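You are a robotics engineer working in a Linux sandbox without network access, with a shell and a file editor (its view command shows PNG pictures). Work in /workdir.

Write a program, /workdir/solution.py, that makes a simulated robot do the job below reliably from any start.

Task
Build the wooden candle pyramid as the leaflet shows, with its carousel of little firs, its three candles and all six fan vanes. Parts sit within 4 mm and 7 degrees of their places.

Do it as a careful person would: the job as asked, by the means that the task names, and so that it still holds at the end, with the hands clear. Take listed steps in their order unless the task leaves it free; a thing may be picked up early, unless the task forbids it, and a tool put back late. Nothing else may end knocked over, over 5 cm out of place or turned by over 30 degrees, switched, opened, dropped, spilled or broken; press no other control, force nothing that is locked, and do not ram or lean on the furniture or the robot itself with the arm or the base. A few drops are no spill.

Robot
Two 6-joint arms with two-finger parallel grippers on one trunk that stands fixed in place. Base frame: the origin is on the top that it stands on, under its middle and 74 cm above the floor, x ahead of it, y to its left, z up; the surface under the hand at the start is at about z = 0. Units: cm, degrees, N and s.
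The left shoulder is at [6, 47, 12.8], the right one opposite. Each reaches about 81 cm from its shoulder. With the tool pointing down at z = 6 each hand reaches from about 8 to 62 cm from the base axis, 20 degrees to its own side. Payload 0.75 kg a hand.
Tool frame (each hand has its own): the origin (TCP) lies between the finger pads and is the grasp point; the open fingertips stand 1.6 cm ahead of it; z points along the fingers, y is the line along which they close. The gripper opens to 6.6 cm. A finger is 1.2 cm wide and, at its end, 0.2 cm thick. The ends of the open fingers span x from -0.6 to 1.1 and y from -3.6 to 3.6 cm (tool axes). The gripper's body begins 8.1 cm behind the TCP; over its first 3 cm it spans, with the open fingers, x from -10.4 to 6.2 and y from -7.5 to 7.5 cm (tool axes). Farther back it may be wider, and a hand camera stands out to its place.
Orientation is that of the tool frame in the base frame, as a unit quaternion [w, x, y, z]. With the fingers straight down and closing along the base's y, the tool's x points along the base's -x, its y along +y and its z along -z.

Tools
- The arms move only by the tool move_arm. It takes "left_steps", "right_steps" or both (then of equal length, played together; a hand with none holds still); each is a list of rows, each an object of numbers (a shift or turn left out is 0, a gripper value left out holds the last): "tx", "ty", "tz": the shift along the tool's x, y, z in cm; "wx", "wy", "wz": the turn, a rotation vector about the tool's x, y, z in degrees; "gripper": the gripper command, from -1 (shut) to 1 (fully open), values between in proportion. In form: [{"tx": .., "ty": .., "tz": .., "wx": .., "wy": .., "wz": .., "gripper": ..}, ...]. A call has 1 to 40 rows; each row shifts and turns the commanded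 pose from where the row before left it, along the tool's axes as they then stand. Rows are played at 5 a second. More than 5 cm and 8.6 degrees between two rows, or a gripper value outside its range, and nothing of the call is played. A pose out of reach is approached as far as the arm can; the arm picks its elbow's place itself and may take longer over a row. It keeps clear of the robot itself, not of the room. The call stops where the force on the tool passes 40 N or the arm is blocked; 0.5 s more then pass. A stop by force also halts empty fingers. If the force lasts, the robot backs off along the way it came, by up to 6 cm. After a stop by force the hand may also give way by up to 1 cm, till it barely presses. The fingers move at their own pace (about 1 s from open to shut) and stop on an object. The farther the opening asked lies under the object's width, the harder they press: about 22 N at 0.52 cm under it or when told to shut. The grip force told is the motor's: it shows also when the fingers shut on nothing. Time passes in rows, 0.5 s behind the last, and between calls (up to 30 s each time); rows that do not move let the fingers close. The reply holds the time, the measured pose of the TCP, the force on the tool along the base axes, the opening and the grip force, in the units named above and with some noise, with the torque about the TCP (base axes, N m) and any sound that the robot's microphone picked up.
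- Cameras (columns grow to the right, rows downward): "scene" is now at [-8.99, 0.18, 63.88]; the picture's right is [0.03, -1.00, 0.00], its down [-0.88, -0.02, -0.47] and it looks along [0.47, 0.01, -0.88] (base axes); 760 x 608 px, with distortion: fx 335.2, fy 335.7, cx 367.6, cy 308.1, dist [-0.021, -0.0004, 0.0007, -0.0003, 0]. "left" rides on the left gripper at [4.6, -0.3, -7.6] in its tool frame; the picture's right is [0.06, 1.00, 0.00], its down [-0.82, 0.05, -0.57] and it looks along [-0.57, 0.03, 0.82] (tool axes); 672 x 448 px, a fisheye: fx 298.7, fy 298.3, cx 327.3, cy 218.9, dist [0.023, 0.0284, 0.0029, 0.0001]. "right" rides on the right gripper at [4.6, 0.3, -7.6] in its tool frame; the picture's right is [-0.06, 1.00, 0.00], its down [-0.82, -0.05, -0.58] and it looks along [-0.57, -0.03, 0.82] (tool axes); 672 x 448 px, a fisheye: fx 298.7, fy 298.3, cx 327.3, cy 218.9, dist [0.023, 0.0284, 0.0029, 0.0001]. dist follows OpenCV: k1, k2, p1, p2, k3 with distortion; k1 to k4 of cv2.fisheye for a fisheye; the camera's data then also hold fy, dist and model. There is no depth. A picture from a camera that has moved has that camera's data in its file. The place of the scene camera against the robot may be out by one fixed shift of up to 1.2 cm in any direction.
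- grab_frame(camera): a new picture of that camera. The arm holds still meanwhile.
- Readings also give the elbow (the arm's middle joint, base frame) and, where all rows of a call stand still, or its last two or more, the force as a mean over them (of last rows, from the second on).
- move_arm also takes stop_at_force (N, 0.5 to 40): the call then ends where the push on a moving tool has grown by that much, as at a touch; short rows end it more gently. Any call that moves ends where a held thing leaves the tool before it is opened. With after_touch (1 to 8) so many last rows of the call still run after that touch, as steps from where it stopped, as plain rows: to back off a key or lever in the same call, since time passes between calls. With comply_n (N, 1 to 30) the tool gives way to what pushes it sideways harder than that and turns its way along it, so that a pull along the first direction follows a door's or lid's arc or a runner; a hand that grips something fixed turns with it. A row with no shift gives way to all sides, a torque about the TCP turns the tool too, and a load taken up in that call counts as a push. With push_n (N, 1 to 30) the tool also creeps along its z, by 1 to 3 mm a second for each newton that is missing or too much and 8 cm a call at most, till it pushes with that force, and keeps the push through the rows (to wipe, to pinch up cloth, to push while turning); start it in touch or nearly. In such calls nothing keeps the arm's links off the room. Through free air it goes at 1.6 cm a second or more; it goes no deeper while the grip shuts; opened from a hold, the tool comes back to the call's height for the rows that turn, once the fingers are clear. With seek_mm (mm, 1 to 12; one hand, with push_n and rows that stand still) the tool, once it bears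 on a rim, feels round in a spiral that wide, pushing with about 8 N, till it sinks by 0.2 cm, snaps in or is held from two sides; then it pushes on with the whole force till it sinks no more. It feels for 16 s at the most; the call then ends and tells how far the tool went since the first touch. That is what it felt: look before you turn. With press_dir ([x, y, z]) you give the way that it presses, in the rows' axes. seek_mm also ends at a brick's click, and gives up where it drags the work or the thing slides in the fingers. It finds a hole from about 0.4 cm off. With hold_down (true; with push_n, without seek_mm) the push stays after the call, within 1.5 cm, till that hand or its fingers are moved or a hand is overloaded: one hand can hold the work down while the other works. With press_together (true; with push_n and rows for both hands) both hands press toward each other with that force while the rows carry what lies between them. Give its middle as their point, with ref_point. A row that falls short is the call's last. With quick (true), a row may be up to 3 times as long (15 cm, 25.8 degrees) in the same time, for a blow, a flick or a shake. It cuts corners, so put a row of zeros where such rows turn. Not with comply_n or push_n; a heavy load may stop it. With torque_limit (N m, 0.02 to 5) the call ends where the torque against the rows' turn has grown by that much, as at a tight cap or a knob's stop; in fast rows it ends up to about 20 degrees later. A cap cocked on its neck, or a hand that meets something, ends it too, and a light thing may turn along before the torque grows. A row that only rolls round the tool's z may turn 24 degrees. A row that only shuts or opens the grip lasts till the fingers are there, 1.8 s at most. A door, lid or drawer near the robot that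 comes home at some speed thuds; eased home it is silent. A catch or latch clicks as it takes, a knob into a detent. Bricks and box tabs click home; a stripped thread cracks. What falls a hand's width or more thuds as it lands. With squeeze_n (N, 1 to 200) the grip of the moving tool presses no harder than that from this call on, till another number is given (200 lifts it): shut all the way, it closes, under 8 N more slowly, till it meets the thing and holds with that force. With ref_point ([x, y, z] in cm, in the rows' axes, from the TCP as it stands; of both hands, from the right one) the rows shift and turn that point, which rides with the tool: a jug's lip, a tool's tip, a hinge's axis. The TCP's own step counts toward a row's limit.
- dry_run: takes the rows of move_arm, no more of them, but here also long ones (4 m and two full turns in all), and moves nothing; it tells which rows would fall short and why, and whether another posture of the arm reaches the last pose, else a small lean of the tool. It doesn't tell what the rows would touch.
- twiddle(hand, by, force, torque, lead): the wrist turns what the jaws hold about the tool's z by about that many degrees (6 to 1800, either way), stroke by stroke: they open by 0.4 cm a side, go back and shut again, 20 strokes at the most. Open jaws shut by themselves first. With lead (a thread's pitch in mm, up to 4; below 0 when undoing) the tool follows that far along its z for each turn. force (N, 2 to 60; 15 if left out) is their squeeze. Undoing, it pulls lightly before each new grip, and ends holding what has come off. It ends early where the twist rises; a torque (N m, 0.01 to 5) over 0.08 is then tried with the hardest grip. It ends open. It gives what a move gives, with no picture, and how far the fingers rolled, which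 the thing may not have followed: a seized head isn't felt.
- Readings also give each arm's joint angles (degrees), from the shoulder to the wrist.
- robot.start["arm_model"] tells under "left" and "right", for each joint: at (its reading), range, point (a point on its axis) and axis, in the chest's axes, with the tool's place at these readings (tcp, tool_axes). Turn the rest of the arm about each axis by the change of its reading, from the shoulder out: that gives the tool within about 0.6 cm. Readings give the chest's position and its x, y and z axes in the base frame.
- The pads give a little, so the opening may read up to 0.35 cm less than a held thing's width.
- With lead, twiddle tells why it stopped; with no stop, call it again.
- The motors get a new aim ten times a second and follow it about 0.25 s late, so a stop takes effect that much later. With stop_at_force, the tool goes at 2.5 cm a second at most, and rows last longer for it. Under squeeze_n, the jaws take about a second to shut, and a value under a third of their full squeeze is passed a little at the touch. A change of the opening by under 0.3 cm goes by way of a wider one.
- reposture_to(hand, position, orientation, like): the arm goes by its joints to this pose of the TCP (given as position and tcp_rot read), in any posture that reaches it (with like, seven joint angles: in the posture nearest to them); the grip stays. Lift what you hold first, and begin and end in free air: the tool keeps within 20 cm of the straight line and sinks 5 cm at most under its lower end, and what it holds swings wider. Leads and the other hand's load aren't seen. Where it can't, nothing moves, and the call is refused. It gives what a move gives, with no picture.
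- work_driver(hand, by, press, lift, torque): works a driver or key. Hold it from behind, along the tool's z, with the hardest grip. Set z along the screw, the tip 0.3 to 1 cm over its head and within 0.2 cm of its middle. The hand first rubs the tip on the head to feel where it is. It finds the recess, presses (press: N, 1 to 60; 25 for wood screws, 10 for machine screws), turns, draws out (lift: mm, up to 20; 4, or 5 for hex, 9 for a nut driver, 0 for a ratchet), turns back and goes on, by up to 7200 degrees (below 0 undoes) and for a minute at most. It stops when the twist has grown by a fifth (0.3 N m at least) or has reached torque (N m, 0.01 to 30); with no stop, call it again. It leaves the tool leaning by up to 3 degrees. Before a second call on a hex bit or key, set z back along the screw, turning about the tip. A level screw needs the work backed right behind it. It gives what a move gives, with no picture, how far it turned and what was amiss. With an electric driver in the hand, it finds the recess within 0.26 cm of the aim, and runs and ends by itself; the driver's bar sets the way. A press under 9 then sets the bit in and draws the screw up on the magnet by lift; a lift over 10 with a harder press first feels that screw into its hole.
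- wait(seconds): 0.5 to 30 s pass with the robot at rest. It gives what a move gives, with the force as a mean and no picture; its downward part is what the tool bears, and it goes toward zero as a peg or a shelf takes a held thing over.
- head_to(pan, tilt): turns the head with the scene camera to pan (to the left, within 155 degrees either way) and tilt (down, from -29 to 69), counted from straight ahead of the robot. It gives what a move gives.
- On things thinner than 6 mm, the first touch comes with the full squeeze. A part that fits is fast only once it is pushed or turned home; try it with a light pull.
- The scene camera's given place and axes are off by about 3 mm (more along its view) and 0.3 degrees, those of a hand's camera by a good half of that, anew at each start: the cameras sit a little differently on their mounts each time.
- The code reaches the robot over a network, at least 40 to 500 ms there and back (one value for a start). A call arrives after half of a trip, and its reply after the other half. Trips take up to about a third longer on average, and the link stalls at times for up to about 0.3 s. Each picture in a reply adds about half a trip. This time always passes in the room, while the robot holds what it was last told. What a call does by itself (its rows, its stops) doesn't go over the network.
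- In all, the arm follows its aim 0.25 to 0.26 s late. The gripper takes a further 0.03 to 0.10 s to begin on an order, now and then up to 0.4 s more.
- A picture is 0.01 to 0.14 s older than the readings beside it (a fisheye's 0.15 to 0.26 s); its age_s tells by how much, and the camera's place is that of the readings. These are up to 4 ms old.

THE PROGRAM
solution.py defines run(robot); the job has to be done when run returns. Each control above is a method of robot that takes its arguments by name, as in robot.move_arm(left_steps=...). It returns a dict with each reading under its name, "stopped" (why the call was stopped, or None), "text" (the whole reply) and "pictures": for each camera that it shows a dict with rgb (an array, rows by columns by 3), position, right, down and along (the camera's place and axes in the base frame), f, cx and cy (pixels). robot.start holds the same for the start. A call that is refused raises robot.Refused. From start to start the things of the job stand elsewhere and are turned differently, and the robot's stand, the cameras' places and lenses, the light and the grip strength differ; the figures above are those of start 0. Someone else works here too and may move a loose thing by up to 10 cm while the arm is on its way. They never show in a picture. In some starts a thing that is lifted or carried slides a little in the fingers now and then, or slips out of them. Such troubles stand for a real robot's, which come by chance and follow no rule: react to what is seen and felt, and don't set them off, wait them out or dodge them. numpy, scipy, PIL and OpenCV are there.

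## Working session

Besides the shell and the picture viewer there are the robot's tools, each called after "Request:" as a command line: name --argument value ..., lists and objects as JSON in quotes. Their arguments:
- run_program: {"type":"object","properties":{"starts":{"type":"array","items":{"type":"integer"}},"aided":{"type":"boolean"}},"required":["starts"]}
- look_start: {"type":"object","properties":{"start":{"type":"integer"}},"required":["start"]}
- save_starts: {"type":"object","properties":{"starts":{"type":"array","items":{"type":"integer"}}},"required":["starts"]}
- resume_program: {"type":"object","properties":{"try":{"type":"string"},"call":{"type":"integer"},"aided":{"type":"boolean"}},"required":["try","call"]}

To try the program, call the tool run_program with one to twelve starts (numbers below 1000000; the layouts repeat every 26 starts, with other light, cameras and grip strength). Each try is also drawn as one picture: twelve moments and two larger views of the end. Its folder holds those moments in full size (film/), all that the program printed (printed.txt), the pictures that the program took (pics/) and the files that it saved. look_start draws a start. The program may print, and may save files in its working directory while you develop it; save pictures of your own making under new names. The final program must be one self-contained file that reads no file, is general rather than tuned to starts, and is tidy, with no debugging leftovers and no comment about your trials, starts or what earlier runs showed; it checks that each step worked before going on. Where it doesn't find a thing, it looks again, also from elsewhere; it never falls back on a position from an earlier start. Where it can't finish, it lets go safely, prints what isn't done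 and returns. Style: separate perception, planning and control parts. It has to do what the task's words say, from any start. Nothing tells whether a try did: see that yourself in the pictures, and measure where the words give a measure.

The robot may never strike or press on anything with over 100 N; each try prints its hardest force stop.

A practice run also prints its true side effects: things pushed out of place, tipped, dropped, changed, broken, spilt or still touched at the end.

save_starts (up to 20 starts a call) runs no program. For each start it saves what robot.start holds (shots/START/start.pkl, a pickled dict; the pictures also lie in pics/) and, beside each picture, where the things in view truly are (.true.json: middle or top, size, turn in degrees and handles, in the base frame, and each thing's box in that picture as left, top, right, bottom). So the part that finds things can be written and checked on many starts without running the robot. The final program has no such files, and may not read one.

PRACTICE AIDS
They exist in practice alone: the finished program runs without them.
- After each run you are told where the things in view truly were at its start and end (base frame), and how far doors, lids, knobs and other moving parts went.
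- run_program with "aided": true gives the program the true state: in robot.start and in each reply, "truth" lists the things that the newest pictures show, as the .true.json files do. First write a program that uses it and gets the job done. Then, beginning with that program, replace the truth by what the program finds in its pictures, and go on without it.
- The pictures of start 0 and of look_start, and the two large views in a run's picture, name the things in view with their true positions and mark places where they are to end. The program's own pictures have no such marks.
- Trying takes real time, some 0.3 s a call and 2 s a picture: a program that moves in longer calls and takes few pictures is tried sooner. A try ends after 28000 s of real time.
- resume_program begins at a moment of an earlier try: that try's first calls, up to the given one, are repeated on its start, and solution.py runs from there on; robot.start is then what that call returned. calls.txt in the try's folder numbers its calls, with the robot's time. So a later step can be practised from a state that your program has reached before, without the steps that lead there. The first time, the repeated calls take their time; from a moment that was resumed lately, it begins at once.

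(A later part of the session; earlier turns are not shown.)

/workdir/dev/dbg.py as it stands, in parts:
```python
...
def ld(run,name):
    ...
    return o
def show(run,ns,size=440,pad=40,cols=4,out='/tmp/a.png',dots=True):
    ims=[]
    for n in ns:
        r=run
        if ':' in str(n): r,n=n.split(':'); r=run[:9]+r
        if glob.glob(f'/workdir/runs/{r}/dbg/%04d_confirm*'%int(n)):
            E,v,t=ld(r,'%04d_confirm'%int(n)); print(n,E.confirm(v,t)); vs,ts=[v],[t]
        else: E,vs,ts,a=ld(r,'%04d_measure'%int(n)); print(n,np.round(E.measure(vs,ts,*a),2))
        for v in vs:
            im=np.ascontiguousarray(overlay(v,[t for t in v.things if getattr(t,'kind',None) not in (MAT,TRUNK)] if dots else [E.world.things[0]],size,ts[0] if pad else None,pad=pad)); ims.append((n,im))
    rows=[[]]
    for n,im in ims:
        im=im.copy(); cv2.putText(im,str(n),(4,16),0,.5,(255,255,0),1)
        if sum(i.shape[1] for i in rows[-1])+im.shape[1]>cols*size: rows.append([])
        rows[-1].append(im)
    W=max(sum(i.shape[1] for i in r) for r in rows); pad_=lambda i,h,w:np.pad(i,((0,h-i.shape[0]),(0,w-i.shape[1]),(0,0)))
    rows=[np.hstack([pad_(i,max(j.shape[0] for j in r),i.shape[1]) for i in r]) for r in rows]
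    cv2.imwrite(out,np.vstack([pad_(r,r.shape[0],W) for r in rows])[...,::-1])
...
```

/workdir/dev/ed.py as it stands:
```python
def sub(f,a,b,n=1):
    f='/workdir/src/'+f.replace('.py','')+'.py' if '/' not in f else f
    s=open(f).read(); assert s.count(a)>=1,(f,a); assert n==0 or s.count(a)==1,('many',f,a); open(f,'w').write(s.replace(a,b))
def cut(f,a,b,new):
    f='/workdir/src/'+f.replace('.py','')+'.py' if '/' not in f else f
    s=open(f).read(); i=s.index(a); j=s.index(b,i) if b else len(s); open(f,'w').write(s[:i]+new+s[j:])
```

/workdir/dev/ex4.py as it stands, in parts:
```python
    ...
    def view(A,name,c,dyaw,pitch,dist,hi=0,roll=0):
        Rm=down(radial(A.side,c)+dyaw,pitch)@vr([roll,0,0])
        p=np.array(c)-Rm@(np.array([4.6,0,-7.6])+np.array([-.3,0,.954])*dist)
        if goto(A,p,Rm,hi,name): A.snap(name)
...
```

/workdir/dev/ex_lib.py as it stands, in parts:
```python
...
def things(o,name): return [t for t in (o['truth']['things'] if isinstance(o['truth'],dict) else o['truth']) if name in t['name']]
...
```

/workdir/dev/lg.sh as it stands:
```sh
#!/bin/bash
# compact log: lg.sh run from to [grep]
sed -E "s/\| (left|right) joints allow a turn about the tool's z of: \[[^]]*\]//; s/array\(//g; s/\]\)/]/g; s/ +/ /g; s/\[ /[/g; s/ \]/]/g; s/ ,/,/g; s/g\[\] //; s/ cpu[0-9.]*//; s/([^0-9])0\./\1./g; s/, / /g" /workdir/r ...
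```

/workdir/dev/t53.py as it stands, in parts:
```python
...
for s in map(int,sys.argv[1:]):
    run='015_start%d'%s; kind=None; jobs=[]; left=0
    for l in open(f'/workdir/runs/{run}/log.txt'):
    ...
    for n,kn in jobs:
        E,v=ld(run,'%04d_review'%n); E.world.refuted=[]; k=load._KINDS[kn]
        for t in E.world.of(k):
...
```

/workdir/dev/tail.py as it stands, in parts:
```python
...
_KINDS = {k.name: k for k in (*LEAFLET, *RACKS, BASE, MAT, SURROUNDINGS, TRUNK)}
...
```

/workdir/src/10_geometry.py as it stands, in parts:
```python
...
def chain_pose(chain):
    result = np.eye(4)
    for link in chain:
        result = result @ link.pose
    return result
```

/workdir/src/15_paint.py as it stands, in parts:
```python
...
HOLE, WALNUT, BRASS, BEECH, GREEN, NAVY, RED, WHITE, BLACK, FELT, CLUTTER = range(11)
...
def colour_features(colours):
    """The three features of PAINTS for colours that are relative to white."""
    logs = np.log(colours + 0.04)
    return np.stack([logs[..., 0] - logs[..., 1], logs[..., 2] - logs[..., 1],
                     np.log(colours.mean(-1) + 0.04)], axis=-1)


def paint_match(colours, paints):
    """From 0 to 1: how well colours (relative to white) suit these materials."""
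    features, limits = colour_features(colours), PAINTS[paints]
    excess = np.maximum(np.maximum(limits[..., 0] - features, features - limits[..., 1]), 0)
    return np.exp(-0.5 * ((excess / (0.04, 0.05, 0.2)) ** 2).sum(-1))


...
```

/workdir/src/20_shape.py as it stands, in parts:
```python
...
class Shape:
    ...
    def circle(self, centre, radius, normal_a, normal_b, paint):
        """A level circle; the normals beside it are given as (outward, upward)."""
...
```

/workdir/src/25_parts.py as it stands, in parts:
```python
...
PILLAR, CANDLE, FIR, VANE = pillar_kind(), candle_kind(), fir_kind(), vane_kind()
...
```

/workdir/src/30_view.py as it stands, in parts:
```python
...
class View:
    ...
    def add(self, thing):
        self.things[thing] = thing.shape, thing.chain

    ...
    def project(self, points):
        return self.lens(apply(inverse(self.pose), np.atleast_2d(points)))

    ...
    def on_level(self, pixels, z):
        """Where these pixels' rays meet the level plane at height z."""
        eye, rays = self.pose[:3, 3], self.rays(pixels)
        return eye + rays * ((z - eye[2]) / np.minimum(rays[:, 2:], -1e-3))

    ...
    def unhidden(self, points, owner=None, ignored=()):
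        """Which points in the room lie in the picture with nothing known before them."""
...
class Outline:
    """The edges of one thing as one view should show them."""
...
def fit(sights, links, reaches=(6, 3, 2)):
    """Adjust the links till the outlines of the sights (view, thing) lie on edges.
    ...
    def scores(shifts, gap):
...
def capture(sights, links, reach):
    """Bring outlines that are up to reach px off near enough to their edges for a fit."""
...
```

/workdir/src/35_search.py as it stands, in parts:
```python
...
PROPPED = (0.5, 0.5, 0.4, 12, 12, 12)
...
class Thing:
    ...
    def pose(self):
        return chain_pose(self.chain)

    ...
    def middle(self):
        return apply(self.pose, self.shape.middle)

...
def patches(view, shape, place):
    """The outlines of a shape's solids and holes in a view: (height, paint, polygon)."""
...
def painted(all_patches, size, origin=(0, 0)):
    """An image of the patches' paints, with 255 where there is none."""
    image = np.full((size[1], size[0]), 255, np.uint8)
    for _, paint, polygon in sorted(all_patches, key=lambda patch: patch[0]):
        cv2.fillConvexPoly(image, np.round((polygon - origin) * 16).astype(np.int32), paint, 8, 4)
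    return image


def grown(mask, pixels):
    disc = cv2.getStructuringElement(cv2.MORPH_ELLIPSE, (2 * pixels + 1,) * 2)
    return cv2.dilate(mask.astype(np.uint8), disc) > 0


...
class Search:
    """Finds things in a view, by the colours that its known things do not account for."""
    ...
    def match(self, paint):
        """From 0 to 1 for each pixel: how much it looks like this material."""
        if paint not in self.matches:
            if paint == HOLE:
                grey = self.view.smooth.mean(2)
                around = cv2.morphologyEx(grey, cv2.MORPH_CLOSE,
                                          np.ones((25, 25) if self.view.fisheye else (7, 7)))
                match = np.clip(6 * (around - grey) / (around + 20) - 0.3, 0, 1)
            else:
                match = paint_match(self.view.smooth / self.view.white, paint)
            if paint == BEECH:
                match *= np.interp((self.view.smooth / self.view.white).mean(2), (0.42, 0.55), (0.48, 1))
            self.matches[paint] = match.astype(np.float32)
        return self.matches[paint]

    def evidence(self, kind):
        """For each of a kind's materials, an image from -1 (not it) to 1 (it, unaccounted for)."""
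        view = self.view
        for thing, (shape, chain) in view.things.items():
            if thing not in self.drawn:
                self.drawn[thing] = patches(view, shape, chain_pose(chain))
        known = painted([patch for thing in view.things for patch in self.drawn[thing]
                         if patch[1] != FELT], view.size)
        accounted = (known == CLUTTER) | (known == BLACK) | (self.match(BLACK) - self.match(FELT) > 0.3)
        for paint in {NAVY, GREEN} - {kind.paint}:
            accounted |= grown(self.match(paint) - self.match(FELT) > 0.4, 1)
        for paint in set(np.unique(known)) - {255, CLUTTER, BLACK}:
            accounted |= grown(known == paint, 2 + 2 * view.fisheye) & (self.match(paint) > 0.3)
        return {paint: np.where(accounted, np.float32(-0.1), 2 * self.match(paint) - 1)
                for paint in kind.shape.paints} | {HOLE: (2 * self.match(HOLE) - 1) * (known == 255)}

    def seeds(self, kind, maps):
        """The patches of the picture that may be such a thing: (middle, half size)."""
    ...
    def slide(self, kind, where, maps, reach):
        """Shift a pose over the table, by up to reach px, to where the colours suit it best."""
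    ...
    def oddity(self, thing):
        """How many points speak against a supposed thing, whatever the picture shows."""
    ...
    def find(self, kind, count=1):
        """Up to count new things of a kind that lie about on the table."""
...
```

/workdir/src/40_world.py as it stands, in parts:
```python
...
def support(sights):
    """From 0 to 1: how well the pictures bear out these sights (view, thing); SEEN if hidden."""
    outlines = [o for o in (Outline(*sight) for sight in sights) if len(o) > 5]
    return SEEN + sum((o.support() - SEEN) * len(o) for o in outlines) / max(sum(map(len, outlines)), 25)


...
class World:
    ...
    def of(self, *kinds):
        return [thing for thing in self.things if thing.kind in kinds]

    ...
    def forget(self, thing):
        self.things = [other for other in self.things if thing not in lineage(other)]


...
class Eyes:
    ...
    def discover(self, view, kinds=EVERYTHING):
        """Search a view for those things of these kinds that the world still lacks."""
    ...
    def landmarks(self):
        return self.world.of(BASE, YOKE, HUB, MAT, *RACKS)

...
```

```bash
cd /workdir/dev; cat > t54.py <<'E'
# crops round given places in review dumps, with the evidence map and the hopefuls there
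from dbg import *
cases=eval(sys.argv[1]); ims=[]
for s,n,kn,p in cases:
    E,v=ld('015_start%d'%s if isinstance(s,int) else s,'%04d_review'%n); E.world.refuted=[]; k=load._KINDS[kn]
    for t in E.world.of(k):
        if not t.socket: E.world.forget(t); del v.things[t]
    sights=[(v,t) for t in E.landmarks()]; capture(sights,[v.trim],8); fit(sights,[v.trim])
    S=Search(v); maps=S.evidence(k); S.find(k,1)
    H=sorted([t for t in S.scores if np.linalg.norm(t.middle[:2]-p[:2])<7],key=lambda t:-S.scores[t])
    print(s,n,kn,p,'seeds',[(v.on_level(m,1)[0].round(),h) for m,h in S.seeds(k,maps) if np.linalg.norm(v.on_level(m,1)[0][:2]-p[:2])<9])
    for t in H[:3]:
        v.add(t); e=Outline(v,t).support(); del v.things[t]
        print('    ',t.middle,t.pose[:3,2],'P' if t.spread is PROPPED else 'f','%.2f e%.2f c%.2f odd%d'%(S.scores[t],e,S.slide(k,t.pose,maps,0)[0],S.oddity(t)))
    c=v.project(np.array(p,float))[0].astype(int); R=90 if v.fisheye else 45; Zm=270/(2*R)
    M=np.float32([[Zm,0,-Zm*(c[0]-R)],[0,Zm,-Zm*(c[1]-R)]])
    a=cv2.warpAffine((255*(v.rgb/255.)**.7).astype(np.uint8),M,(270,270),flags=cv2.INTER_CUBIC)
    b=cv2.warpAffine(np.dstack([(maps[k.paint]*127+128).astype(np.uint8)]*3),M,(270,270),flags=cv2.INTER_NEAREST)
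    if H:
        v.add(H[0])
        for q in Outline(v,H[0]).pixels: cv2.circle(b,tuple((M@np.r_[q,1]).astype(int).tolist()),1,(255,0,255),-1)
    ims.append(np.vstack([a,b]))
while len(ims)%6 and len(ims)>6: ims.append(ims[0]*0)
cv2.imwrite('/tmp/a.png',np.vstack([np.hstack(ims[i:i+6]) for i in range(0,len(ims),6)])[...,::-1])
E
OMP_NUM_THREADS=1 python3 t54.py "[(260,45,'spindle',(47.7,-15.5,1.7)),(265,44,'spindle',(22.1,-12.1,3)),(260,174,'pillar',(48,26.5,.8)),(261,175,'pillar',(23.9,-19.1,1.8)),(264,226,'pillar',(40.5,-9.5,3.4)),(270,167,'pillar',(26,-5.8,3.2)),(270,167,'pillar',(37.1,-18,1.9)),(260,393,'candle',(28.3,-31.3,.7)),(260,455,'candle',(40.7,21.8,5.3)),(260,455,'candle',(55,-12,.7)),(266,296,'candle',(44,19.6,5.3)),(270,315,'candle',(50.8,24.7,5.3))]"; cat ../src/15_paint.py | sed -n 5,46p
```

```text
260 45 spindle (47.7, -15.5, 1.7) seeds [(array([ 47., -15.,   1.]), array([14.,  7.]))]
     [ 46.11 -13.42   2.2 ] [-0.71  0.68  0.18] P 0.50 e0.44 c0.18 odd1
     [ 46.73 -12.56   0.4 ] [-0.63  0.77 -0.  ] f 0.39 e0.45 c0.18 odd2
     [ 46.89 -12.82   0.42] [ 0.64 -0.77  0.  ] f 0.35 e0.43 c0.16 odd2
265 44 spindle (22.1, -12.1, 3) seeds []
260 174 pillar (48, 26.5, 0.8) seeds [(array([49., 33.,  1.]), array([3.5, 1.5]))]
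     [47.98 26.49  0.81] [1.   0.04 0.  ] f 0.81 e0.44 c0.36 odd0
     [48.01 26.5   0.8 ] [ 1.    0.04 -0.  ] f 0.81 e0.44 c0.37 odd0
     [46.97 26.47  0.79] [-1. -0. -0.] f 0.74 e0.39 c0.34 odd0
261 175 pillar (23.9, -19.1, 1.8) seeds []
264 226 pillar (40.5, -9.5, 3.4) seeds [(array([ 45., -14.,   1.]), array([ 9.5, 19. ])), (array([44., -9.,  1.]), array([ 8., 15.]))]
     [42.23 -9.28  3.05] [ 0.99  0.06 -0.12] P 0.69 e0.72 c0.33 odd3
     [41.67 -9.27  3.16] [-0.99 -0.1  -0.  ] P 0.67 e0.74 c0.29 odd3
     [ 43.82 -13.4    0.81] [ 0.97 -0.26  0.  ] f 0.40 e0.25 c0.15 odd0
270 167 pillar (26, -5.8, 3.2) seeds [(array([28., -6.,  1.]), array([21. , 25.5])), (array([22., -1.,  1.]), array([9. , 3.5]))]
     [26.63 -5.66  0.8 ] [0.14 0.99 0.  ] f 0.71 e0.67 c0.27 odd2
     [26.6  -5.62  0.8 ] [-0.17 -0.99  0.  ] f 0.68 e0.64 c0.28 odd2
     [25.29 -5.34  3.17] [0.15 0.99 0.01] P 0.35 e0.45 c0.26 odd3
270 167 pillar (37.1, -18, 1.9) seeds [(array([ 38., -20.,   1.]), array([35.5, 19. ]))]
     [ 40.33 -22.53   0.78] [ 0.62 -0.79 -0.  ] f 0.19 e0.30 c0.14 odd2
     [ 40.53 -22.91   0.8 ] [-0.62  0.79  0.  ] f 0.14 e0.25 c0.13 odd2
260 393 candle (28.3, -31.3, 0.7) seeds [(array([ 35., -31.,   1.]), array([ 6.5, 47.5]))]
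     [ 28.28 -31.3    0.69] [-1.   -0.02 -0.  ] f 1.21 e0.79 c0.42 odd0
     [ 29.59 -31.31   0.7 ] [1. 0. 0.] f 1.19 e0.78 c0.41 odd0
260 455 candle (40.7, 21.8, 5.3) seeds [(array([46., 25.,  1.]), array([8., 7.]))]
     [45.8  23.9   2.48] [-0.44  0.88 -0.19] P 0.86 e0.60 c0.38 odd1
     [45.85 24.12  2.25] [ 0.1  -0.89  0.44] P 0.81 e0.64 c0.42 odd2
     [41.38 22.31  5.25] [-0.05 -0.16  0.99] P 0.69 e0.66 c0.27 odd2
260 455 candle (55, -12, 0.7) seeds [(array([ 47., -13.,   1.]), array([13. ,  6.5]))]
     [ 55.06 -12.13   0.7 ] [-0.01 -1.    0.  ] f 0.91 e0.62 c0.29 odd0
     [55.13 -9.98  0.7 ] [ 0.09  1.   -0.  ] f 0.82 e0.59 c0.23 odd0
266 296 candle (44, 19.6, 5.3) seeds [(array([41., 23.,  1.]), array([16. ,  5.5]))]
     [41.36 23.43  0.7 ] [-0.07 -1.   -0.  ] f 1.34 e0.00 c0.63 odd2
     [41.38 23.62  0.7 ] [0.05 1.   0.  ] f 1.32 e0.00 c0.63 odd2
     [39.94 22.62  2.47] [ 0.08  1.   -0.02] P 1.11 e0.89 c0.59 odd3
270 315 candle (50.8, 24.7, 5.3) seeds []
HOLE, WALNUT, BRASS, BEECH, GREEN, NAVY, RED, WHITE, BLACK, FELT, CLUTTER = range(11)

# Ranges of log(red / green), log(blue / green) and log(brightness), relative to white.
PAINTS = np.array([
    [(-9, 9), (-9, 9), (-9, -1.0)],
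    [(0.17, 0.55), (-0.45, -0.05), (-2.6, -0.5)],
    [(0.03, 0.35), (-1.60, -0.30), (-2.4, 0.4)],
    [(0.06, 0.35), (-0.60, -0.15), (-1.5, 0.4)],
    [(-0.80, -0.18), (-0.60, -0.10), (-2.8, -0.7)],
    [(-0.07, 0.13), (0.20, 0.80), (-2.6, -1.1)],
    [(0.45, 2.00), (-0.20, 0.25), (-2.4, -0.2)],
    [(-0.07, 0.09), (-0.17, 0.06), (-1.0, 0.5)],
    [(-0.13, 0.10), (-0.10, 0.20), (-4.0, -1.2)],
    [(-0.20, 0.00), (0.15, 0.34), (-1.7, -0.2)],
    [(-9, 9), (-9, 9), (-9, 9)],
])


def colour_features(colours):
    """The three features of PAINTS for colours that are relative to white."""
    logs = np.log(colours + 0.04)
    return np.stack([logs[..., 0] - logs[..., 1], logs[..., 2] - logs[..., 1],
                     np.log(colours.mean(-1) + 0.04)], axis=-1)


def paint_match(colours, paints):
    """From 0 to 1: how well colours (relative to white) suit these materials."""
    features, limits = colour_features(colours), PAINTS[paints]
    excess = np.maximum(np.maximum(limits[..., 0] - features, features - limits[..., 1]), 0)
    return np.exp(-0.5 * ((excess / (0.04, 0.05, 0.2)) ** 2).sum(-1))


def white_of(rgb):
    """The colour that white things have in a picture."""
    pixels = rgb[::4, ::4].reshape(-1, 3).astype(np.float32)
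    dimmest = pixels.min(1)
    bright = np.median(pixels[dimmest >= np.percentile(dimmest, 94)], axis=0)
    tint = np.log((pixels + 1) / (pixels[:, 1:2] + 1))
    neutral = ((pixels.max(1) < 250) & (dimmest > 0.6 * bright.min())
               & (np.abs(tint - (0.05, 0, -0.12)) < (0.12, 1, 0.11)).all(1))
    cast = np.median(tint[neutral], axis=0) if neutral.sum() > 150 else np.array([0.05, 0, -0.12])
    return (max(bright[1], 165) * np.exp(cast)).astype(np.float32)
```

View /tmp/a.png

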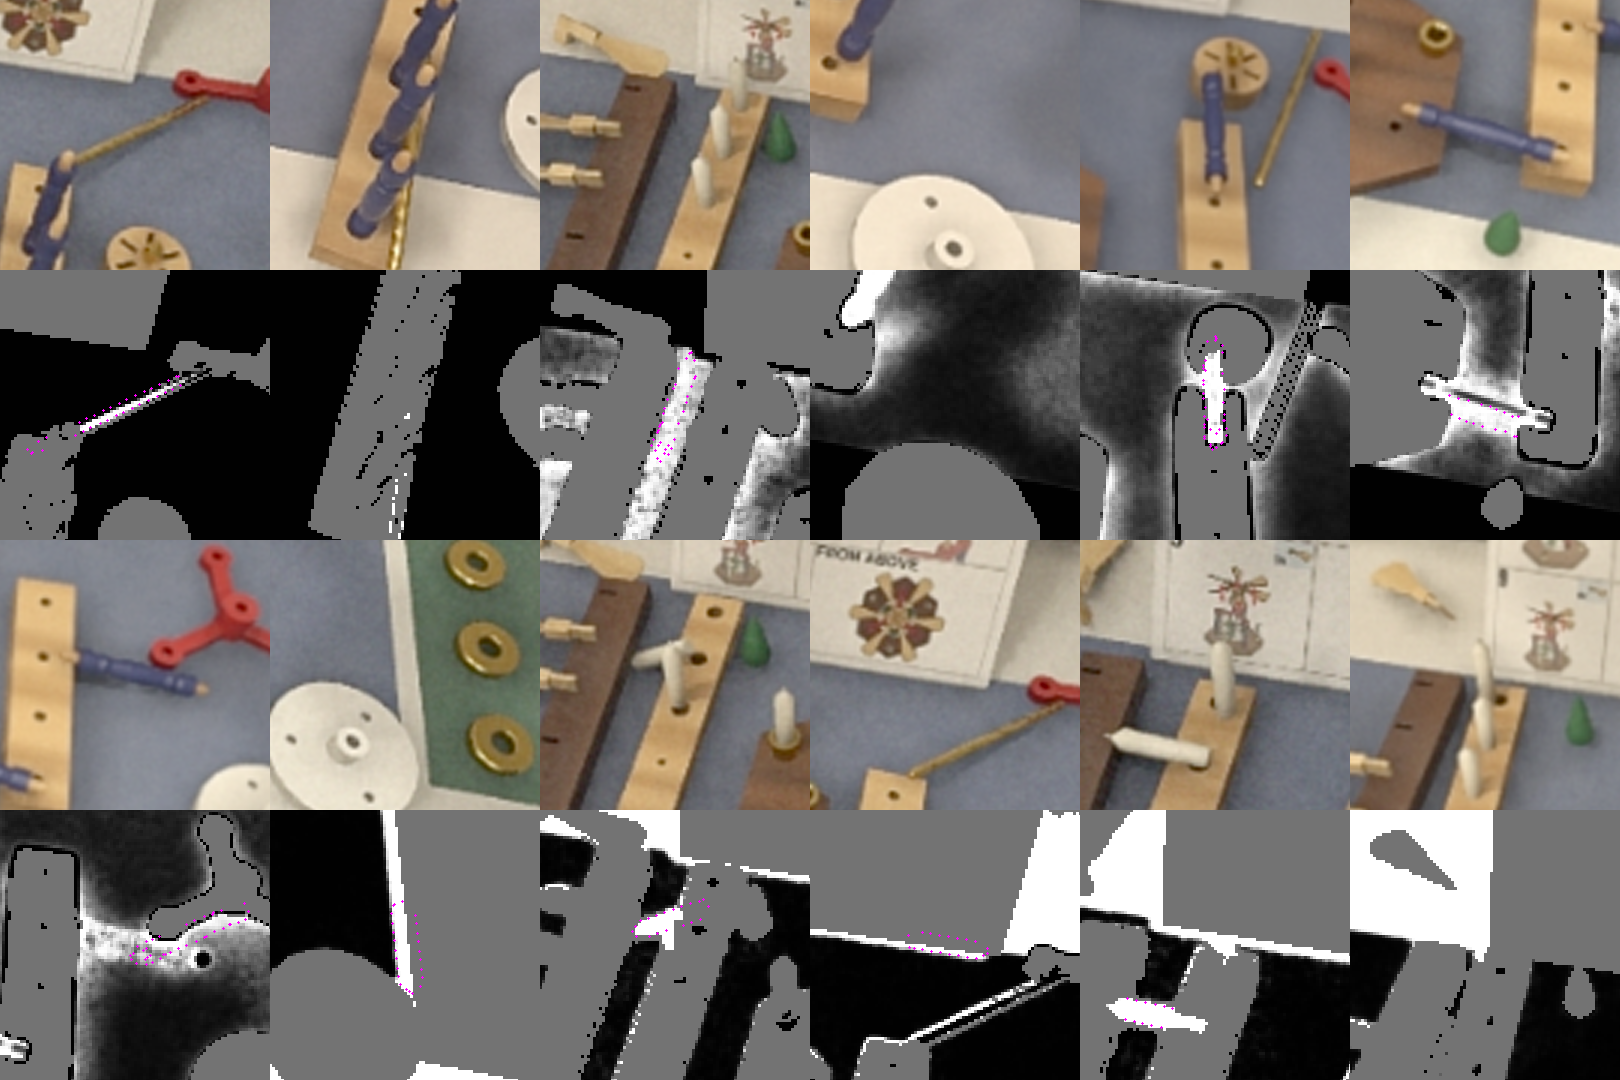

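```bash
cd /workdir/dev; cat > e.py <<'E'
from dbg import *
cases=[(260,174,(48,26.5,.8)),(264,226,(40.5,-9.5,3.4)),(270,167,(26,-5.8,3.2)),(270,167,(37.1,-18,1.9)),(260,455,(40.7,21.8,5.3)),(266,296,(44,19.6,5.3)),(265,44,(22.1,-12.1,3))]
ims=[]
for s,n,p in cases:
    E,v=ld('015_start%d'%s,'%04d_review'%n)
    F=colour_features(v.smooth/v.white)
    known=painted([q for t,(sh,ch) in v.things.items() for q in patches(v,sh,chain_pose(ch))],v.size)
    print(s,{k:np.median(F[~grown(known!=k,1)],0) for k in (FELT,BEECH,NAVY,WHITE,WALNUT,BRASS) if (~grown(known!=k,1)).sum()>5})
    c=v.project(np.array(p,float))[0].astype(int); R=36; Zm=3
    M=np.float32([[Zm,0,-Zm*(c[0]-R)],[0,Zm,-Zm*(c[1]-R)]])
    col=[cv2.warpAffine(v.rgb[...,::-1].copy(),M,(216,216),flags=0)]
    for i,(lo,hi) in enumerate(((-.2,.3),(-.6,.6),(-2.5,.5))):
        col.append(cv2.warpAffine(cv2.applyColorMap(np.clip((F[...,i]-lo)/(hi-lo)*255,0,255).astype(np.uint8),cv2.COLORMAP_TURBO),M,(216,216),flags=0))
    ims.append(np.vstack(col))
bar=cv2.applyColorMap(np.tile(np.linspace(255,0,216).astype(np.uint8)[:,None],(4,16)),cv2.COLORMAP_TURBO)
cv2.imwrite('/tmp/a.png',np.hstack(ims+[bar]))
E
python3 e.py | sed 's/array//g; s/, dtype=float32//g'
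```

```text
260 {9: ([-0.09,  0.22, -0.8 ]), 3: ([ 0.17, -0.29, -0.45]), 5: ([ 0.03,  0.38, -1.36]), 7: ([-0.01,  0.  , -0.05]), 1: ([ 0.29, -0.21, -1.11]), 2: ([ 0.33, -0.72, -1.3 ])}
264 {9: ([-0.09,  0.21, -0.81]), 3: ([ 0.17, -0.29, -0.49]), 5: ([-0.05,  0.33, -1.18]), 7: ([-0.  , -0.01, -0.13]), 1: ([ 0.28, -0.2 , -1.11]), 2: ([ 0.19, -0.48, -0.96])}
270 {9: ([-0.09,  0.22, -0.8 ]), 3: ([ 0.17, -0.31, -0.47]), 5: ([-0.06,  0.21, -1.18]), 7: ([-0.01,  0.  , -0.15]), 1: ([ 0.27, -0.19, -1.12]), 2: ([ 0.26, -0.6 , -0.97])}
270 {9: ([-0.09,  0.22, -0.8 ]), 3: ([ 0.17, -0.31, -0.47]), 5: ([-0.06,  0.21, -1.18]), 7: ([-0.01,  0.  , -0.15]), 1: ([ 0.27, -0.19, -1.12]), 2: ([ 0.26, -0.6 , -0.97])}
260 {9: ([-0.09,  0.22, -0.81]), 3: ([ 0.17, -0.31, -0.42]), 5: ([-0.07,  0.41, -1.21]), 7: ([-0.02,  0.  , -0.06]), 1: ([ 0.28, -0.19, -1.14]), 2: ([ 0.31, -0.67, -1.18])}
266 {9: ([-0.09,  0.22, -0.81]), 3: ([ 0.18, -0.31, -0.47]), 5: ([-0.05,  0.41, -1.24]), 7: ([-0.01,  0.  , -0.11]), 1: ([ 0.27, -0.18, -1.03]), 2: ([ 0.18, -0.5 , -0.78])}
265 {9: ([-0.09,  0.22, -0.8 ]), 3: ([ 0.18, -0.3 , -0.49]), 5: ([ 0.01,  0.34, -1.22]), 7: ([-0.01,  0.  , -0.08]), 1: ([ 0.3 , -0.22, -1.15]), 2: ([ 0.35, -0.78, -1.38])}
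```

View /tmp/a.png

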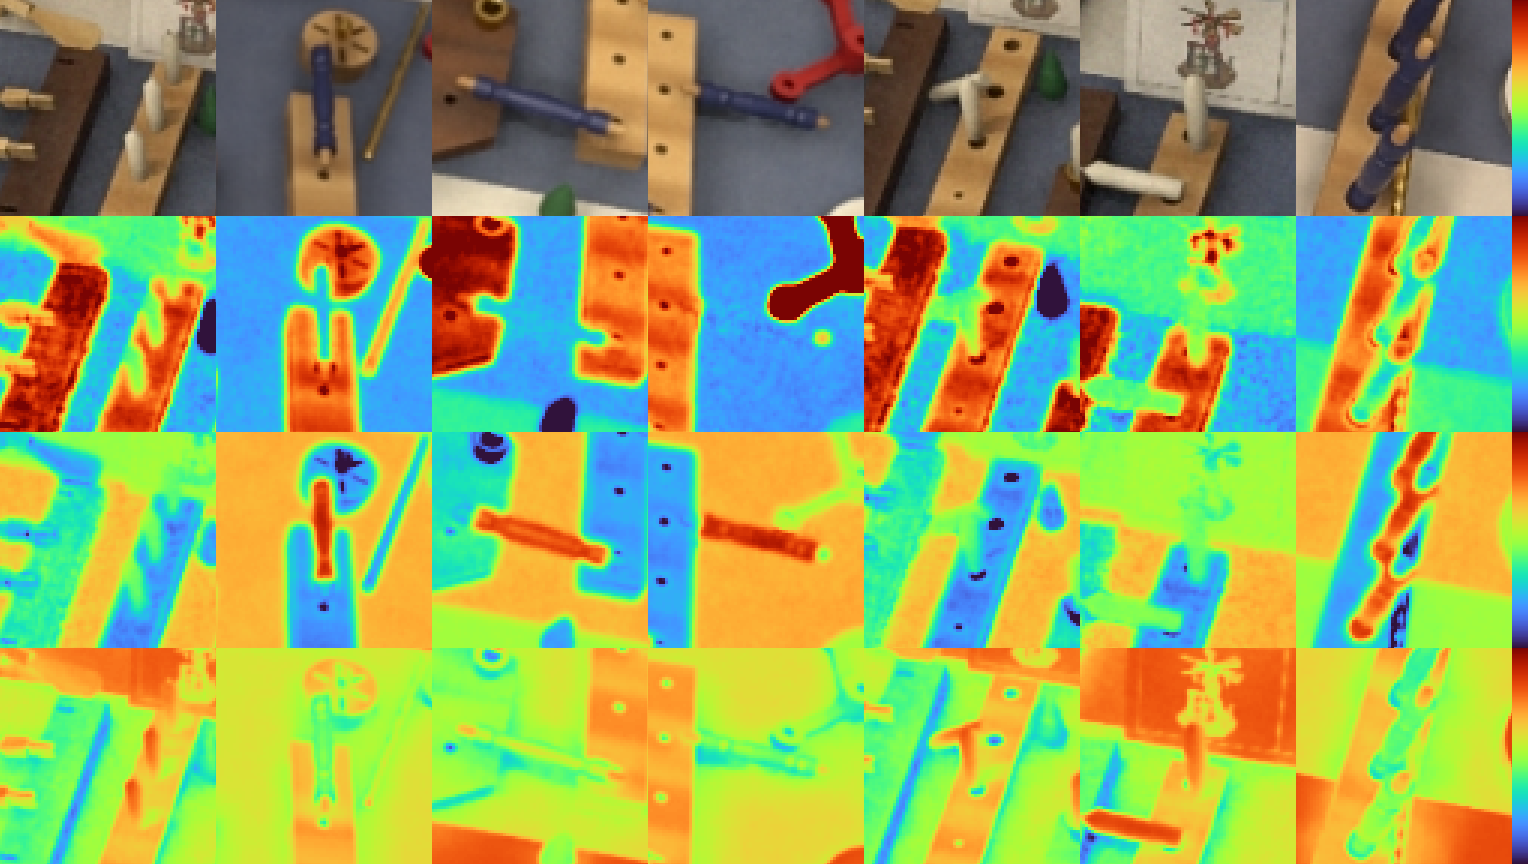

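```bash
cd /workdir/dev; cat > e.py <<'E'
from ed import *
cut('35_search','''        if paint not in self.matches:''','''    def evidence(self, kind):''','''        if paint not in self.matches:
            self.matches[paint] = self.likeness(paint).astype(np.float32)
        return self.matches[paint]

    def likeness(self, paint):
        colours = self.view.smooth / self.view.white
        if paint == HOLE:
            grey = self.view.smooth.mean(2)
            patch = np.ones((25, 25) if self.view.fisheye else (7, 7))
            around = cv2.morphologyEx(grey, cv2.MORPH_CLOSE, patch)
            return np.clip(6 * (around - grey) / (around + 20) - 0.3, 0, 1)
        match = paint_match(colours, paint)
        if paint == BEECH:
            return match * np.interp(colours.mean(2), (0.42, 0.55), (0.48, 1))
        if paint == NAVY and (felt := self.match(FELT) > 0.5).any():
            blue = colour_features(colours)[..., 1]
            return np.maximum(np.interp(blue - np.median(blue[felt]), (0.05, 0.13), (0, 1)),
                              match - self.match(FELT))
        return match

''')
sub('35_search','''            accounted |= grown(known == paint, 2 + 2 * view.fisheye) & (self.match(paint) > 0.3)
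''','''            accounted |= (grown(known == paint, 2 + 2 * view.fisheye)
                          & (self.match(paint) > np.maximum(0.3, 0.8 * self.match(kind.paint))))
        if kind is CANDLE:      # it is as white as the table and the leaflet
            scenery = painted([patch for thing in view.things for patch in self.drawn[thing]], view.size)
            accounted |= grown(scenery >= CLUTTER, 3 + 3 * view.fisheye) & (self.match(WHITE) > 0.3)
''')
E
python3 e.py; cat > t53.py <<'E'
# discover dropped parts in the review dumps of a drop run
from dbg import *
import re
TRUE={260:dict(spindle=[(47.7,-15.5,1.7)],pillar=[(28.1,3.6,2.8),(27.4,-18.1,.8)],candle=[(40.7,21.8,5.3),(45.2,24.6,2)]),
261:dict(spindle=[(51.3,-16.2,1.7)],pillar=[(23.9,-19.1,1.8)],candle=[(43.7,19.9,5.3),(47.8,20.8,2.7)]),
264:dict(spindle=[(46.5,-15.8,.4)],pillar=[(23.8,-18.1,2.5),(40.5,-9.5,3.4)],candle=[(49.7,19.3,1.9)]),
265:dict(spindle=[(22.1,-12.1,3)],pillar=[(14.6,-16,2.5)],candle=[(53.2,22.3,3.2)]),
266:dict(spindle=[(35.5,-10.6,9.3)],pillar=[(12.3,-7.5,2),(33.5,1,1.5)],candle=[(39.7,22.8,2.7),(44,19.6,5.3)]),
270:dict(spindle=[],pillar=[(26,-5.8,3.2),(37.1,-18,1.9)],candle=[(50.8,24.7,5.3),(44.3,10.3,.7)])}
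for s in map(int,sys.argv[1:]):
    run='015_start%d'%s; kind=None; jobs={}
    for l in open(f'/workdir/runs/{run}/log.txt'):
        m=re.match(r'\[(\d+) \d+s\] +(.*)',l)
        if not m: continue
        if m[2].startswith('====='): kind=m[2].split()[1]
        if 'test drop' in m[2]: jobs[kind]=[]
        if m[2].startswith('review') and kind in jobs: jobs[kind].append(int(m[1]))
    for kn,ns in jobs.items():
      out=[]
      for n in ns[:11]:
        E,v=ld(run,'%04d_review'%n); E.world.refuted=[]; k=load._KINDS[kn]
        for t in E.world.of(k):
            if not t.socket: E.world.forget(t); del v.things[t]
        b=list(E.world.things); J=Search.judge
        def j(s,t,m): r=J(s,t,m); t.score=r; return r
        sights=[(v,t) for t in E.landmarks()]; capture(sights,[v.trim],8); fit(sights,[v.trim])
        Search.judge=j; E.discover(v,[k]); Search.judge=J
        T=np.reshape(TRUE[s][kn],(-1,3)); o='h' if v.fisheye else 'H'
        o+=str(int(v.unhidden(T+.5*Z).sum()) if len(T) else 0)
        for t in E.world.things:
            if t not in b:
                e=np.linalg.norm(T-t.middle,axis=1).min(initial=99)
                o+=' %s%.2f/%s'%('s' if t.socket else 'p' if t.spread is PROPPED else 'f',t.score,'%.1f'%e if e<5 else t.middle[:2].round())
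        out.append(o)
      print(s,kn,ns[:1],' | '.join(out))
E
(OMP_NUM_THREADS=1 python3 t53.py 260 261 264 > /tmp/o1 2>&1 &  OMP_NUM_THREADS=1 python3 t53.py 265 266 270 > /tmp/o2 2>&1; wait); cat /tmp/o1 /tmp/o2
```

```text
260 spindle [45] H1 | H1 f0.72/3.8 | H1 | H1 f0.74/3.6 | H1 | h0 p0.74/[39. 28.] | h0 | h1 p0.91/[33. -5.] | h1 p0.77/[27. -1.] | h1 p0.97/[32. 18.] | h1 p0.79/[32. 19.]
260 pillar [214] H0 f1.48/0.3 p1.10/0.5 | H0 f1.48/0.3 p1.04/0.4 | H0 f1.51/0.3 p1.04/0.4 | H0 f1.41/0.4 p1.11/0.5 | h0 | h1 f1.20/0.3 | h0 p0.90/1.7 | h0 f1.34/0.3 p1.15/0.5 | h1 f0.99/0.3 | h1 | h0 f1.33/0.3 p0.95/1.6
260 candle [455] H1 p0.93/1.1 | H2 p0.79/1.5 p0.75/2.6 | H1 p0.92/2.9 | h1 f1.26/[45. 17.] p0.96/1.0 | h0 p1.27/0.4 p0.93/0.4 | h0 p0.98/0.3 p0.83/0.6 | h2 p0.82/2.6 | h0 | h0 | h2 p0.96/2.7 | h2 p1.22/3.5
261 spindle [46] H0 p1.19/0.8 | H0 p1.21/0.9 | H1 p1.26/1.5 | H0 p1.09/1.2 | h0 | h0 | h1 p1.07/[ 47. -12.] | h0 p1.01/[33. -9.] | h1 f1.36/1.8 | h1 p1.09/1.1 | h0 p0.85/[35. 16.]
261 pillar [215] H1 f1.35/1.2 p0.79/[ 42. -15.] | H1 f1.36/1.2 p1.03/[ 42. -15.] | H1 f1.40/1.3 p0.94/[ 43. -15.] | H1 f1.34/1.3 p1.05/[ 42. -15.] | H1 f1.35/1.3 p1.02/[ 42. -15.] | H1 f1.39/1.3 p0.96/[ 43. -15.] | H1 f1.31/1.2 p0.97/[ 42. -14.] | h0 | h0 p0.77/2.8 | h0 f0.79/[ 41. -23.] | h0 p1.08/1.0 p0.80/[ 45. -23.]
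261 candle [463] H1 p1.28/0.4 | H1 p1.25/0.4 | H1 p1.29/0.4 | H1 p1.29/0.5 | H1 p1.21/0.4 | h0 p1.30/0.2 | h2 s1.39/1.7 p1.26/0.3 | h1 s1.40/1.8 p1.29/0.4 | h1 p0.98/2.1 | h0 | h0
264 spindle [44] H1 f0.99/0.6 | H1 | H1 f1.14/2.8 | H1 f0.72/1.0 | h0 | h0 | h1 | h1 f1.00/1.0 | h1 f1.41/1.0 | h0 p0.96/[33. 17.] | h1
264 pillar [226] H2 p1.03/0.8 | H1 p1.14/0.9 p0.96/0.8 | H1 p0.97/1.3 p0.70/1.7 | h1 | h1 | h0 p0.96/0.9 | H1 p1.00/0.9 p0.90/0.8 | H1 p1.09/0.9 p0.94/0.8 | H1 p0.93/0.9 p0.86/0.7 | h1 | h1
264 candle [403] H1 f1.39/2.6 p0.88/4.4 | H1 f1.45/2.3 p0.86/[45. 22.] | H1 s0.95/[45. 22.] f1.46/2.4 | H1 f1.44/2.4 p0.97/[47. 23.] | h0 p1.19/[44. 22.] f0.77/[56. 29.] | h1 f1.52/2.4 p1.29/[44. 22.] | h0 p1.11/2.7 f0.84/2.9 | h1 f0.84/3.2 p0.72/3.7 | h0 | h0 | h1 s1.11/[45. 23.] f1.17/1.9
265 spindle [44] H1 | H1 | H1 p0.97/2.4 | h0 p0.90/[38. 25.] | h1 p0.76/[25. -9.] | H1 | H1 | H1 p0.97/0.7 | h0 p0.83/[38. 25.] | h1 | h0
265 pillar [334] H1 f1.40/[20.  6.] p1.10/0.8 | H0 f1.49/[20.  6.] p1.18/0.5 | H0 f1.45/[20.  6.] p1.08/0.6 | h0 | h0 | h0 | h1 f1.31/[20.  6.] f0.93/3.8 | h0 f0.95/[20.  6.] | h0 f0.85/[20.  6.] | h0 p1.27/0.1 | h0 f1.28/[20.  6.]
265 candle [604] H1 p1.15/[43. 23.] | H1 p1.21/[42. 23.] | H1 p1.16/[42. 23.] | H1 p1.16/[42. 23.] | h0 p1.18/[40. 22.] | h1 s1.32/[41. 22.] p0.79/0.5 | h0 s1.09/[41. 22.] | h1 | h0 | h0 | h1 p1.28/[42. 27.]
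266 spindle [46] H0 s1.21/0.7 | H0 s1.24/0.7 | H0 s1.21/0.8 | H0 s1.22/0.4 | H0 s1.19/0.7 | H0 s1.24/0.6 | H0 s1.01/0.7 | h0 p0.86/[38. 24.] | h0 p1.30/[ 35. -15.] | h1 p1.26/[ 37. -16.] | h0 s1.41/0.4
266 pillar [143] H1 p1.26/0.1 f1.07/0.8 | H1 p1.24/0.2 f1.08/0.8 | H0 p1.31/0.3 p1.16/0.7 | H1 p1.25/0.2 f1.15/0.8 | h1 f1.06/1.3 | h1 f1.11/1.3 | H1 f1.40/1.8 p0.84/1.1 | H1 f1.39/1.8 p0.89/1.5 | H1 f1.44/1.8 p0.86/1.4 | H2 f1.45/1.8 f1.09/0.9 | h1
266 candle [296] H1 p1.46/0.2 | H1 p1.46/0.2 | H1 p1.46/0.3 | H1 p1.49/0.3 | H1 p1.46/0.2 p0.86/3.0 | h0 p1.47/0.4 p1.31/0.4 | h0 p0.90/0.4 p0.93/0.8 | h2 p1.22/0.7 | h1 p1.50/0.2 | h0 | h1
270 spindle [45] H0 | H0 s1.04/[ 43. -10.] | H0 | h0 | h0 p0.71/[34. -8.] | h0 s0.97/[ 43. -10.] | H0 | H0 p0.82/[ 44. -11.] | H0 | h0 | h0 p0.78/[34. -7.]
270 pillar [167] H1 p0.99/0.7 p0.87/0.6 | H0 p1.14/0.9 p0.93/0.5 | H0 p1.05/1.1 p0.88/0.5 | H0 p1.07/0.5 p0.94/0.5 | H1 p1.01/0.7 p0.87/0.6 | h0 | h0 p0.81/1.2 | h0 p0.96/1.6 | h0 p1.07/1.0 p1.05/0.4 | h1 p1.18/0.5 | h0
270 candle [355] H1 f1.84/0.7 | H1 f1.84/0.7 | H1 f1.84/0.6 | H1 f1.66/0.5 | h0 f1.65/0.5 | h1 f1.82/0.5 | h0 f1.78/0.5 | h1 f1.83/0.6 | h0 | h1 | h1 f1.39/0.7
```

```bash
cd /workdir/dev; cat > e.py <<'E'
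from ed import *
sub('35_search','''            accounted |= (grown(known == paint, 2 + 2 * view.fisheye)
                          & (self.match(paint) > np.maximum(0.3, 0.8 * self.match(kind.paint))))
''','''            accounted |= grown(known == paint, 2 + 2 * view.fisheye) & (self.match(paint) > least)
''')
sub('35_search','''        for paint in set(np.unique(known)) - {255, CLUTTER, BLACK}:
''','''        least = np.maximum(0.3, 0.8 * self.match(WHITE)) if kind is CANDLE else 0.3
        for paint in set(np.unique(known)) - {255, CLUTTER, BLACK}:
''')
E
python3 e.py; ./lg.sh 015_start260 384 394 | cut -c1-200 | head -30; cat ../src/60_arm.py
```

```text
[384 855s] mv l n6 g[1.0] F[.3 -1.6 -3.1] w6.59 gf.1 at [46.33 21.58 9.78]
[385 857s] mv l n6 F[-.3 -1.0 -2.5] w6.59 gf.1 at [45.3 21.55 15.64]
[385 857s] miss [.04 .02 -.03] dq [-.03 .2 -.25 .19 .3 -.04]
[385 857s] SETBACK test drop | l n6 F[-.3 -1.0 -2.5] w6.59 gf.1 
[385 857s] ===== candle 1 0
[385 857s] delivery candle@[45.17 21.56 11.06] tilt1.2 yaw90 left w6.71 cost 3.02 to [10.22 29.38 1.95] RELAY q [[-104. 22. 116. 19. 81. 18.]]
[386 870s] mv l n28 F[-.1 -.8 1.4] w6.59 gf.0 at [8.02 26.48 5.37]
[386 870s] miss [-.6 -.09 .14] dq [-.2 -.39 -.54 -1.52 .21 1.28]
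[387 870s] measure ['candle@[9.93 28.59 3.68] tilt37.6 yaw-41 .02'] trims [[. . -. -. -. .]] TRUE [40.4 21.5 3.9] tilt0 yaw-90.0 z[.6 7.1] est[8.65 27.08 6.25]
[387 870s] SETBACK the candle is not seen where it should be | l n28 F[-.1 -.8 1.4] w6.59 gf.0 
[388 872s] mv l n1 g[-1.0] F[-1.3 -1.6 .7] w.00 gf16.8 at [8.08 26.53 5.25]
[389 874s] mv l n2 F[-.7 .2 -4.1] w.00 gf16.5 at [8.07 26.59 6.6]
[389 874s] miss [.01 -.06 .15] dq [.04 -.33 -.09 .03 .11 -.29]
[389 874s] FORGET candle@[10. 28.72 4.94] tilt38.2 yaw-41
[390 879s] mv l n23 F[-1.2 -.8 -2.4] w.00 gf16.8 at [24.84 43.06 27.82]
[390 879s] miss [.16 -.06 .18] dq [-.94 -.1 -.29 .86 -.37 -.74]
[391 881s] mv r n6 F[-1.7 -1.5 -3.6] w6.59 gf.1 at [25.12 -36.24 27.98]
[391 881s] miss [-.12 .24 .02] dq [.48 .01 -.04 .26 -.01 .43]
[393 882s] discover ['candle@[31.53 -31.24 .7] tilt90.1 yaw1']
[393 882s] review [] []
# ======================================================================================
# Control 1: one arm
# ======================================================================================

JOINT_NUDGE = np.array([0.4, 0.4, 0.4, 1.0, 1.0, 1.0])      # the least turn that a joint repeats well
PAD_GIVE = 0.12         # by how much the opening reads less than a held part's width
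EMPTY = 0.15            # the opening under which the fingers hold nothing


class Setback(Exception):
    """A step did not work out and has to be planned anew."""


class Arm:
    """One arm: what it reads, what it was last told, and its ways of moving."""

    halo = 0.12

    def __init__(self, robot, side, readings):
        self.robot, self.side, self.readings = robot, side, readings
        start = robot.start
        self.kin = Kinematics(start['arm_model'][side], start['chest position'])
        self.trim = Link(np.eye(4), TRIM_SPREAD)
        self.aim = self.read
        self.mount = Link(inverse(self.read) @ camera_pose(start['pictures'][side]),
                          (0.25, 0.25, 0.25, 0.35, 0.35, 0.35))

    @property
    def read(self):
        axes = Rotation.from_quat(np.roll(self.readings[self.side + '_tcp_rot'], -1)).as_matrix()
        return pose(self.readings[self.side + '_position'], axes)

    @property
    def width(self):
        return self.readings[self.side + '_gripper_width']

    @property
    def joints(self):
        return self.kin.solve(self.pose)

    @property
    def chain(self):
        return self.kin.chain(self.kin.solve(self.read)) + [self.trim]

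    @property
    def pose(self):
        return chain_pose(self.chain)

    @property
    def shape(self):
        return hand_shape(round(self.width, 2))

    def readings_for(self, joints):
        """What the joints would read with the hand truly in this posture."""
        hand = inverse(self.kin.foot.pose) @ self.kin.forward(joints) @ inverse(self.trim.pose)
        return self.kin.solve(hand) - self.kin.bias

    def lag(self, joints):
        """By how much friction holds each joint back; the shoulder's grows with the reach."""
        reach = np.linalg.norm((self.kin.forward(joints)[:3, 3] - self.kin.shoulder)[:2])
        return np.array([0.25, 0.08 + 0.012 * reach, 0.45, 0.25, 0.22, 0.35])

    def send(self, aims, width=None):
        """Play one row for each aim, or more where a step is too long."""
        rows, starts = [], []
        for aim in aims:
            step = step_between(self.aim, aim)
            pieces = int(max(np.linalg.norm(step[:3]) / 4.95, np.linalg.norm(step[3:]) / 8.5)) + 1
            for left in range(pieces, 0, -1):
                step = step_between(self.aim, aim) / left
                starts.append(self.aim)
                self.aim = nudged(self.aim, step)
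                rows.append(dict(zip(('tx', 'ty', 'tz', 'wx', 'wy', 'wz'), step.round(5).tolist())))
        if width is not None:
            rows[len(rows) // 3]['gripper'] = float(np.clip(2 * width / OPEN - 1, -1, 1))
        for first in range(0, len(rows), 40):
            try:
                reply = self.robot.move_arm(**{self.side + '_steps': rows[first:first + 40]})
            except self.robot.Refused as refusal:
                self.aim = starts[first]
                raise Setback(refusal) from refusal
            self.readings.update(reply)
            if reply['stopped']:
                self.aim = self.read
                raise Setback(reply['stopped'])

    def follow(self, path, width=None, free=True):
        """Lead the joints along a path of true angles, each aimed ahead by what friction takes.

        In free air, the error that remains is made up for in the moves that follow.
        """
        here = self.kin.solve(self.read)
        lead = np.clip((self.kin.solve(self.aim) - here) / self.lag(here), -1, 1)
        aims = []
        for joints in map(self.readings_for, path):
            lead = np.clip(lead + 5 * (joints - here) / JOINT_NUDGE, -1, 1)
            aims.append(self.kin.forward(joints + lead * self.lag(joints)))
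            here = joints
        self.send(aims, width)
        if free:
            miss = here - self.kin.solve(self.read)
            self.aim = self.kin.forward(self.kin.solve(self.aim) - miss + np.clip(0.3 * miss, -0.2, 0.2))

    def line(self, goal, pace=1.0, start=None):
        """The path of a straight move, at so many cm a row."""
        start = self.pose if start is None else start
        step = step_between(start, goal)
        count = int(max(np.linalg.norm(step[:3]), np.linalg.norm(step[3:]) / 5) / pace) + 1
        return [self.kin.solve(nudged(start, step * i / count)) for i in range(1, count + 1)]

    def travel(self, waypoints, width=None):
        """Swing by the joints through waypoints, easing in and out at each."""
        path, here = [], self.joints
        for joints in waypoints:
            cruise = max(int(np.ceil(duration(self.kin, here, joints) - 1.3)), 0)
            shares = np.cumsum([0.5] + [1] * cruise + [0.6, 0.2])
            path += [here + (joints - here) * share for share in shares / shares[-1]]
            here = joints
        self.trim = Link(np.eye(4), TRIM_SPREAD)
        self.follow(path + [here] * 3, width)
        if not near(self.pose, self.kin.forward(here), 2.5, 6):
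            raise Setback(f'the {self.side} arm did not get there')

    def reach(self, goal, width=None, within=0.15):
        """Move straight to a pose nearby, and once more if friction left the hand off it."""
        for _ in range(2):
            self.follow(self.line(goal) + [self.kin.solve(goal)], width)
            if np.linalg.norm(goal[:3, 3] - self.pose[:3, 3]) < within:
                break

    def settle(self, goal, point, within, rounds=3):
        """Bring a point of the hand exactly over where it is at a goal pose, ready to go down.

        Joints that stick come to rest alike after like moves, so the same short approach is
        repeated with the last error taken off.
        """
        target = self.kin.solve(goal)
        ahead = self.kin.solve(shifted(goal, -Z)) - target
        run_up = np.where(ahead < 0, -1, 1) * np.maximum(JOINT_NUDGE, 0.4 * np.abs(ahead))
        for _ in range(rounds):
            self.follow(self.line(self.kin.forward(target - run_up))
                        + [target - share * run_up for share in (1, 0.5, 0)])
            miss = apply(goal, point) - apply(self.pose, point)
            if np.hypot(*miss[:2]) < within and abs(miss[2]) < 0.25:
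                break
        return miss

    def stir(self, centre):
        """Circle round a pose in a widening spiral, and come back to it."""
        self.follow([self.kin.solve(shifted(centre, polar(radius, 60 * i)))
                     for i, radius in enumerate([*np.linspace(0.15, 0.45, 12), 0, 0])], free=False)

    def shut(self):
        self.send([self.aim], 0)

    def let_go(self, width):
        """Stop pressing on anything, and then open to this width."""
        self.send([self.read] * 3, width)
```

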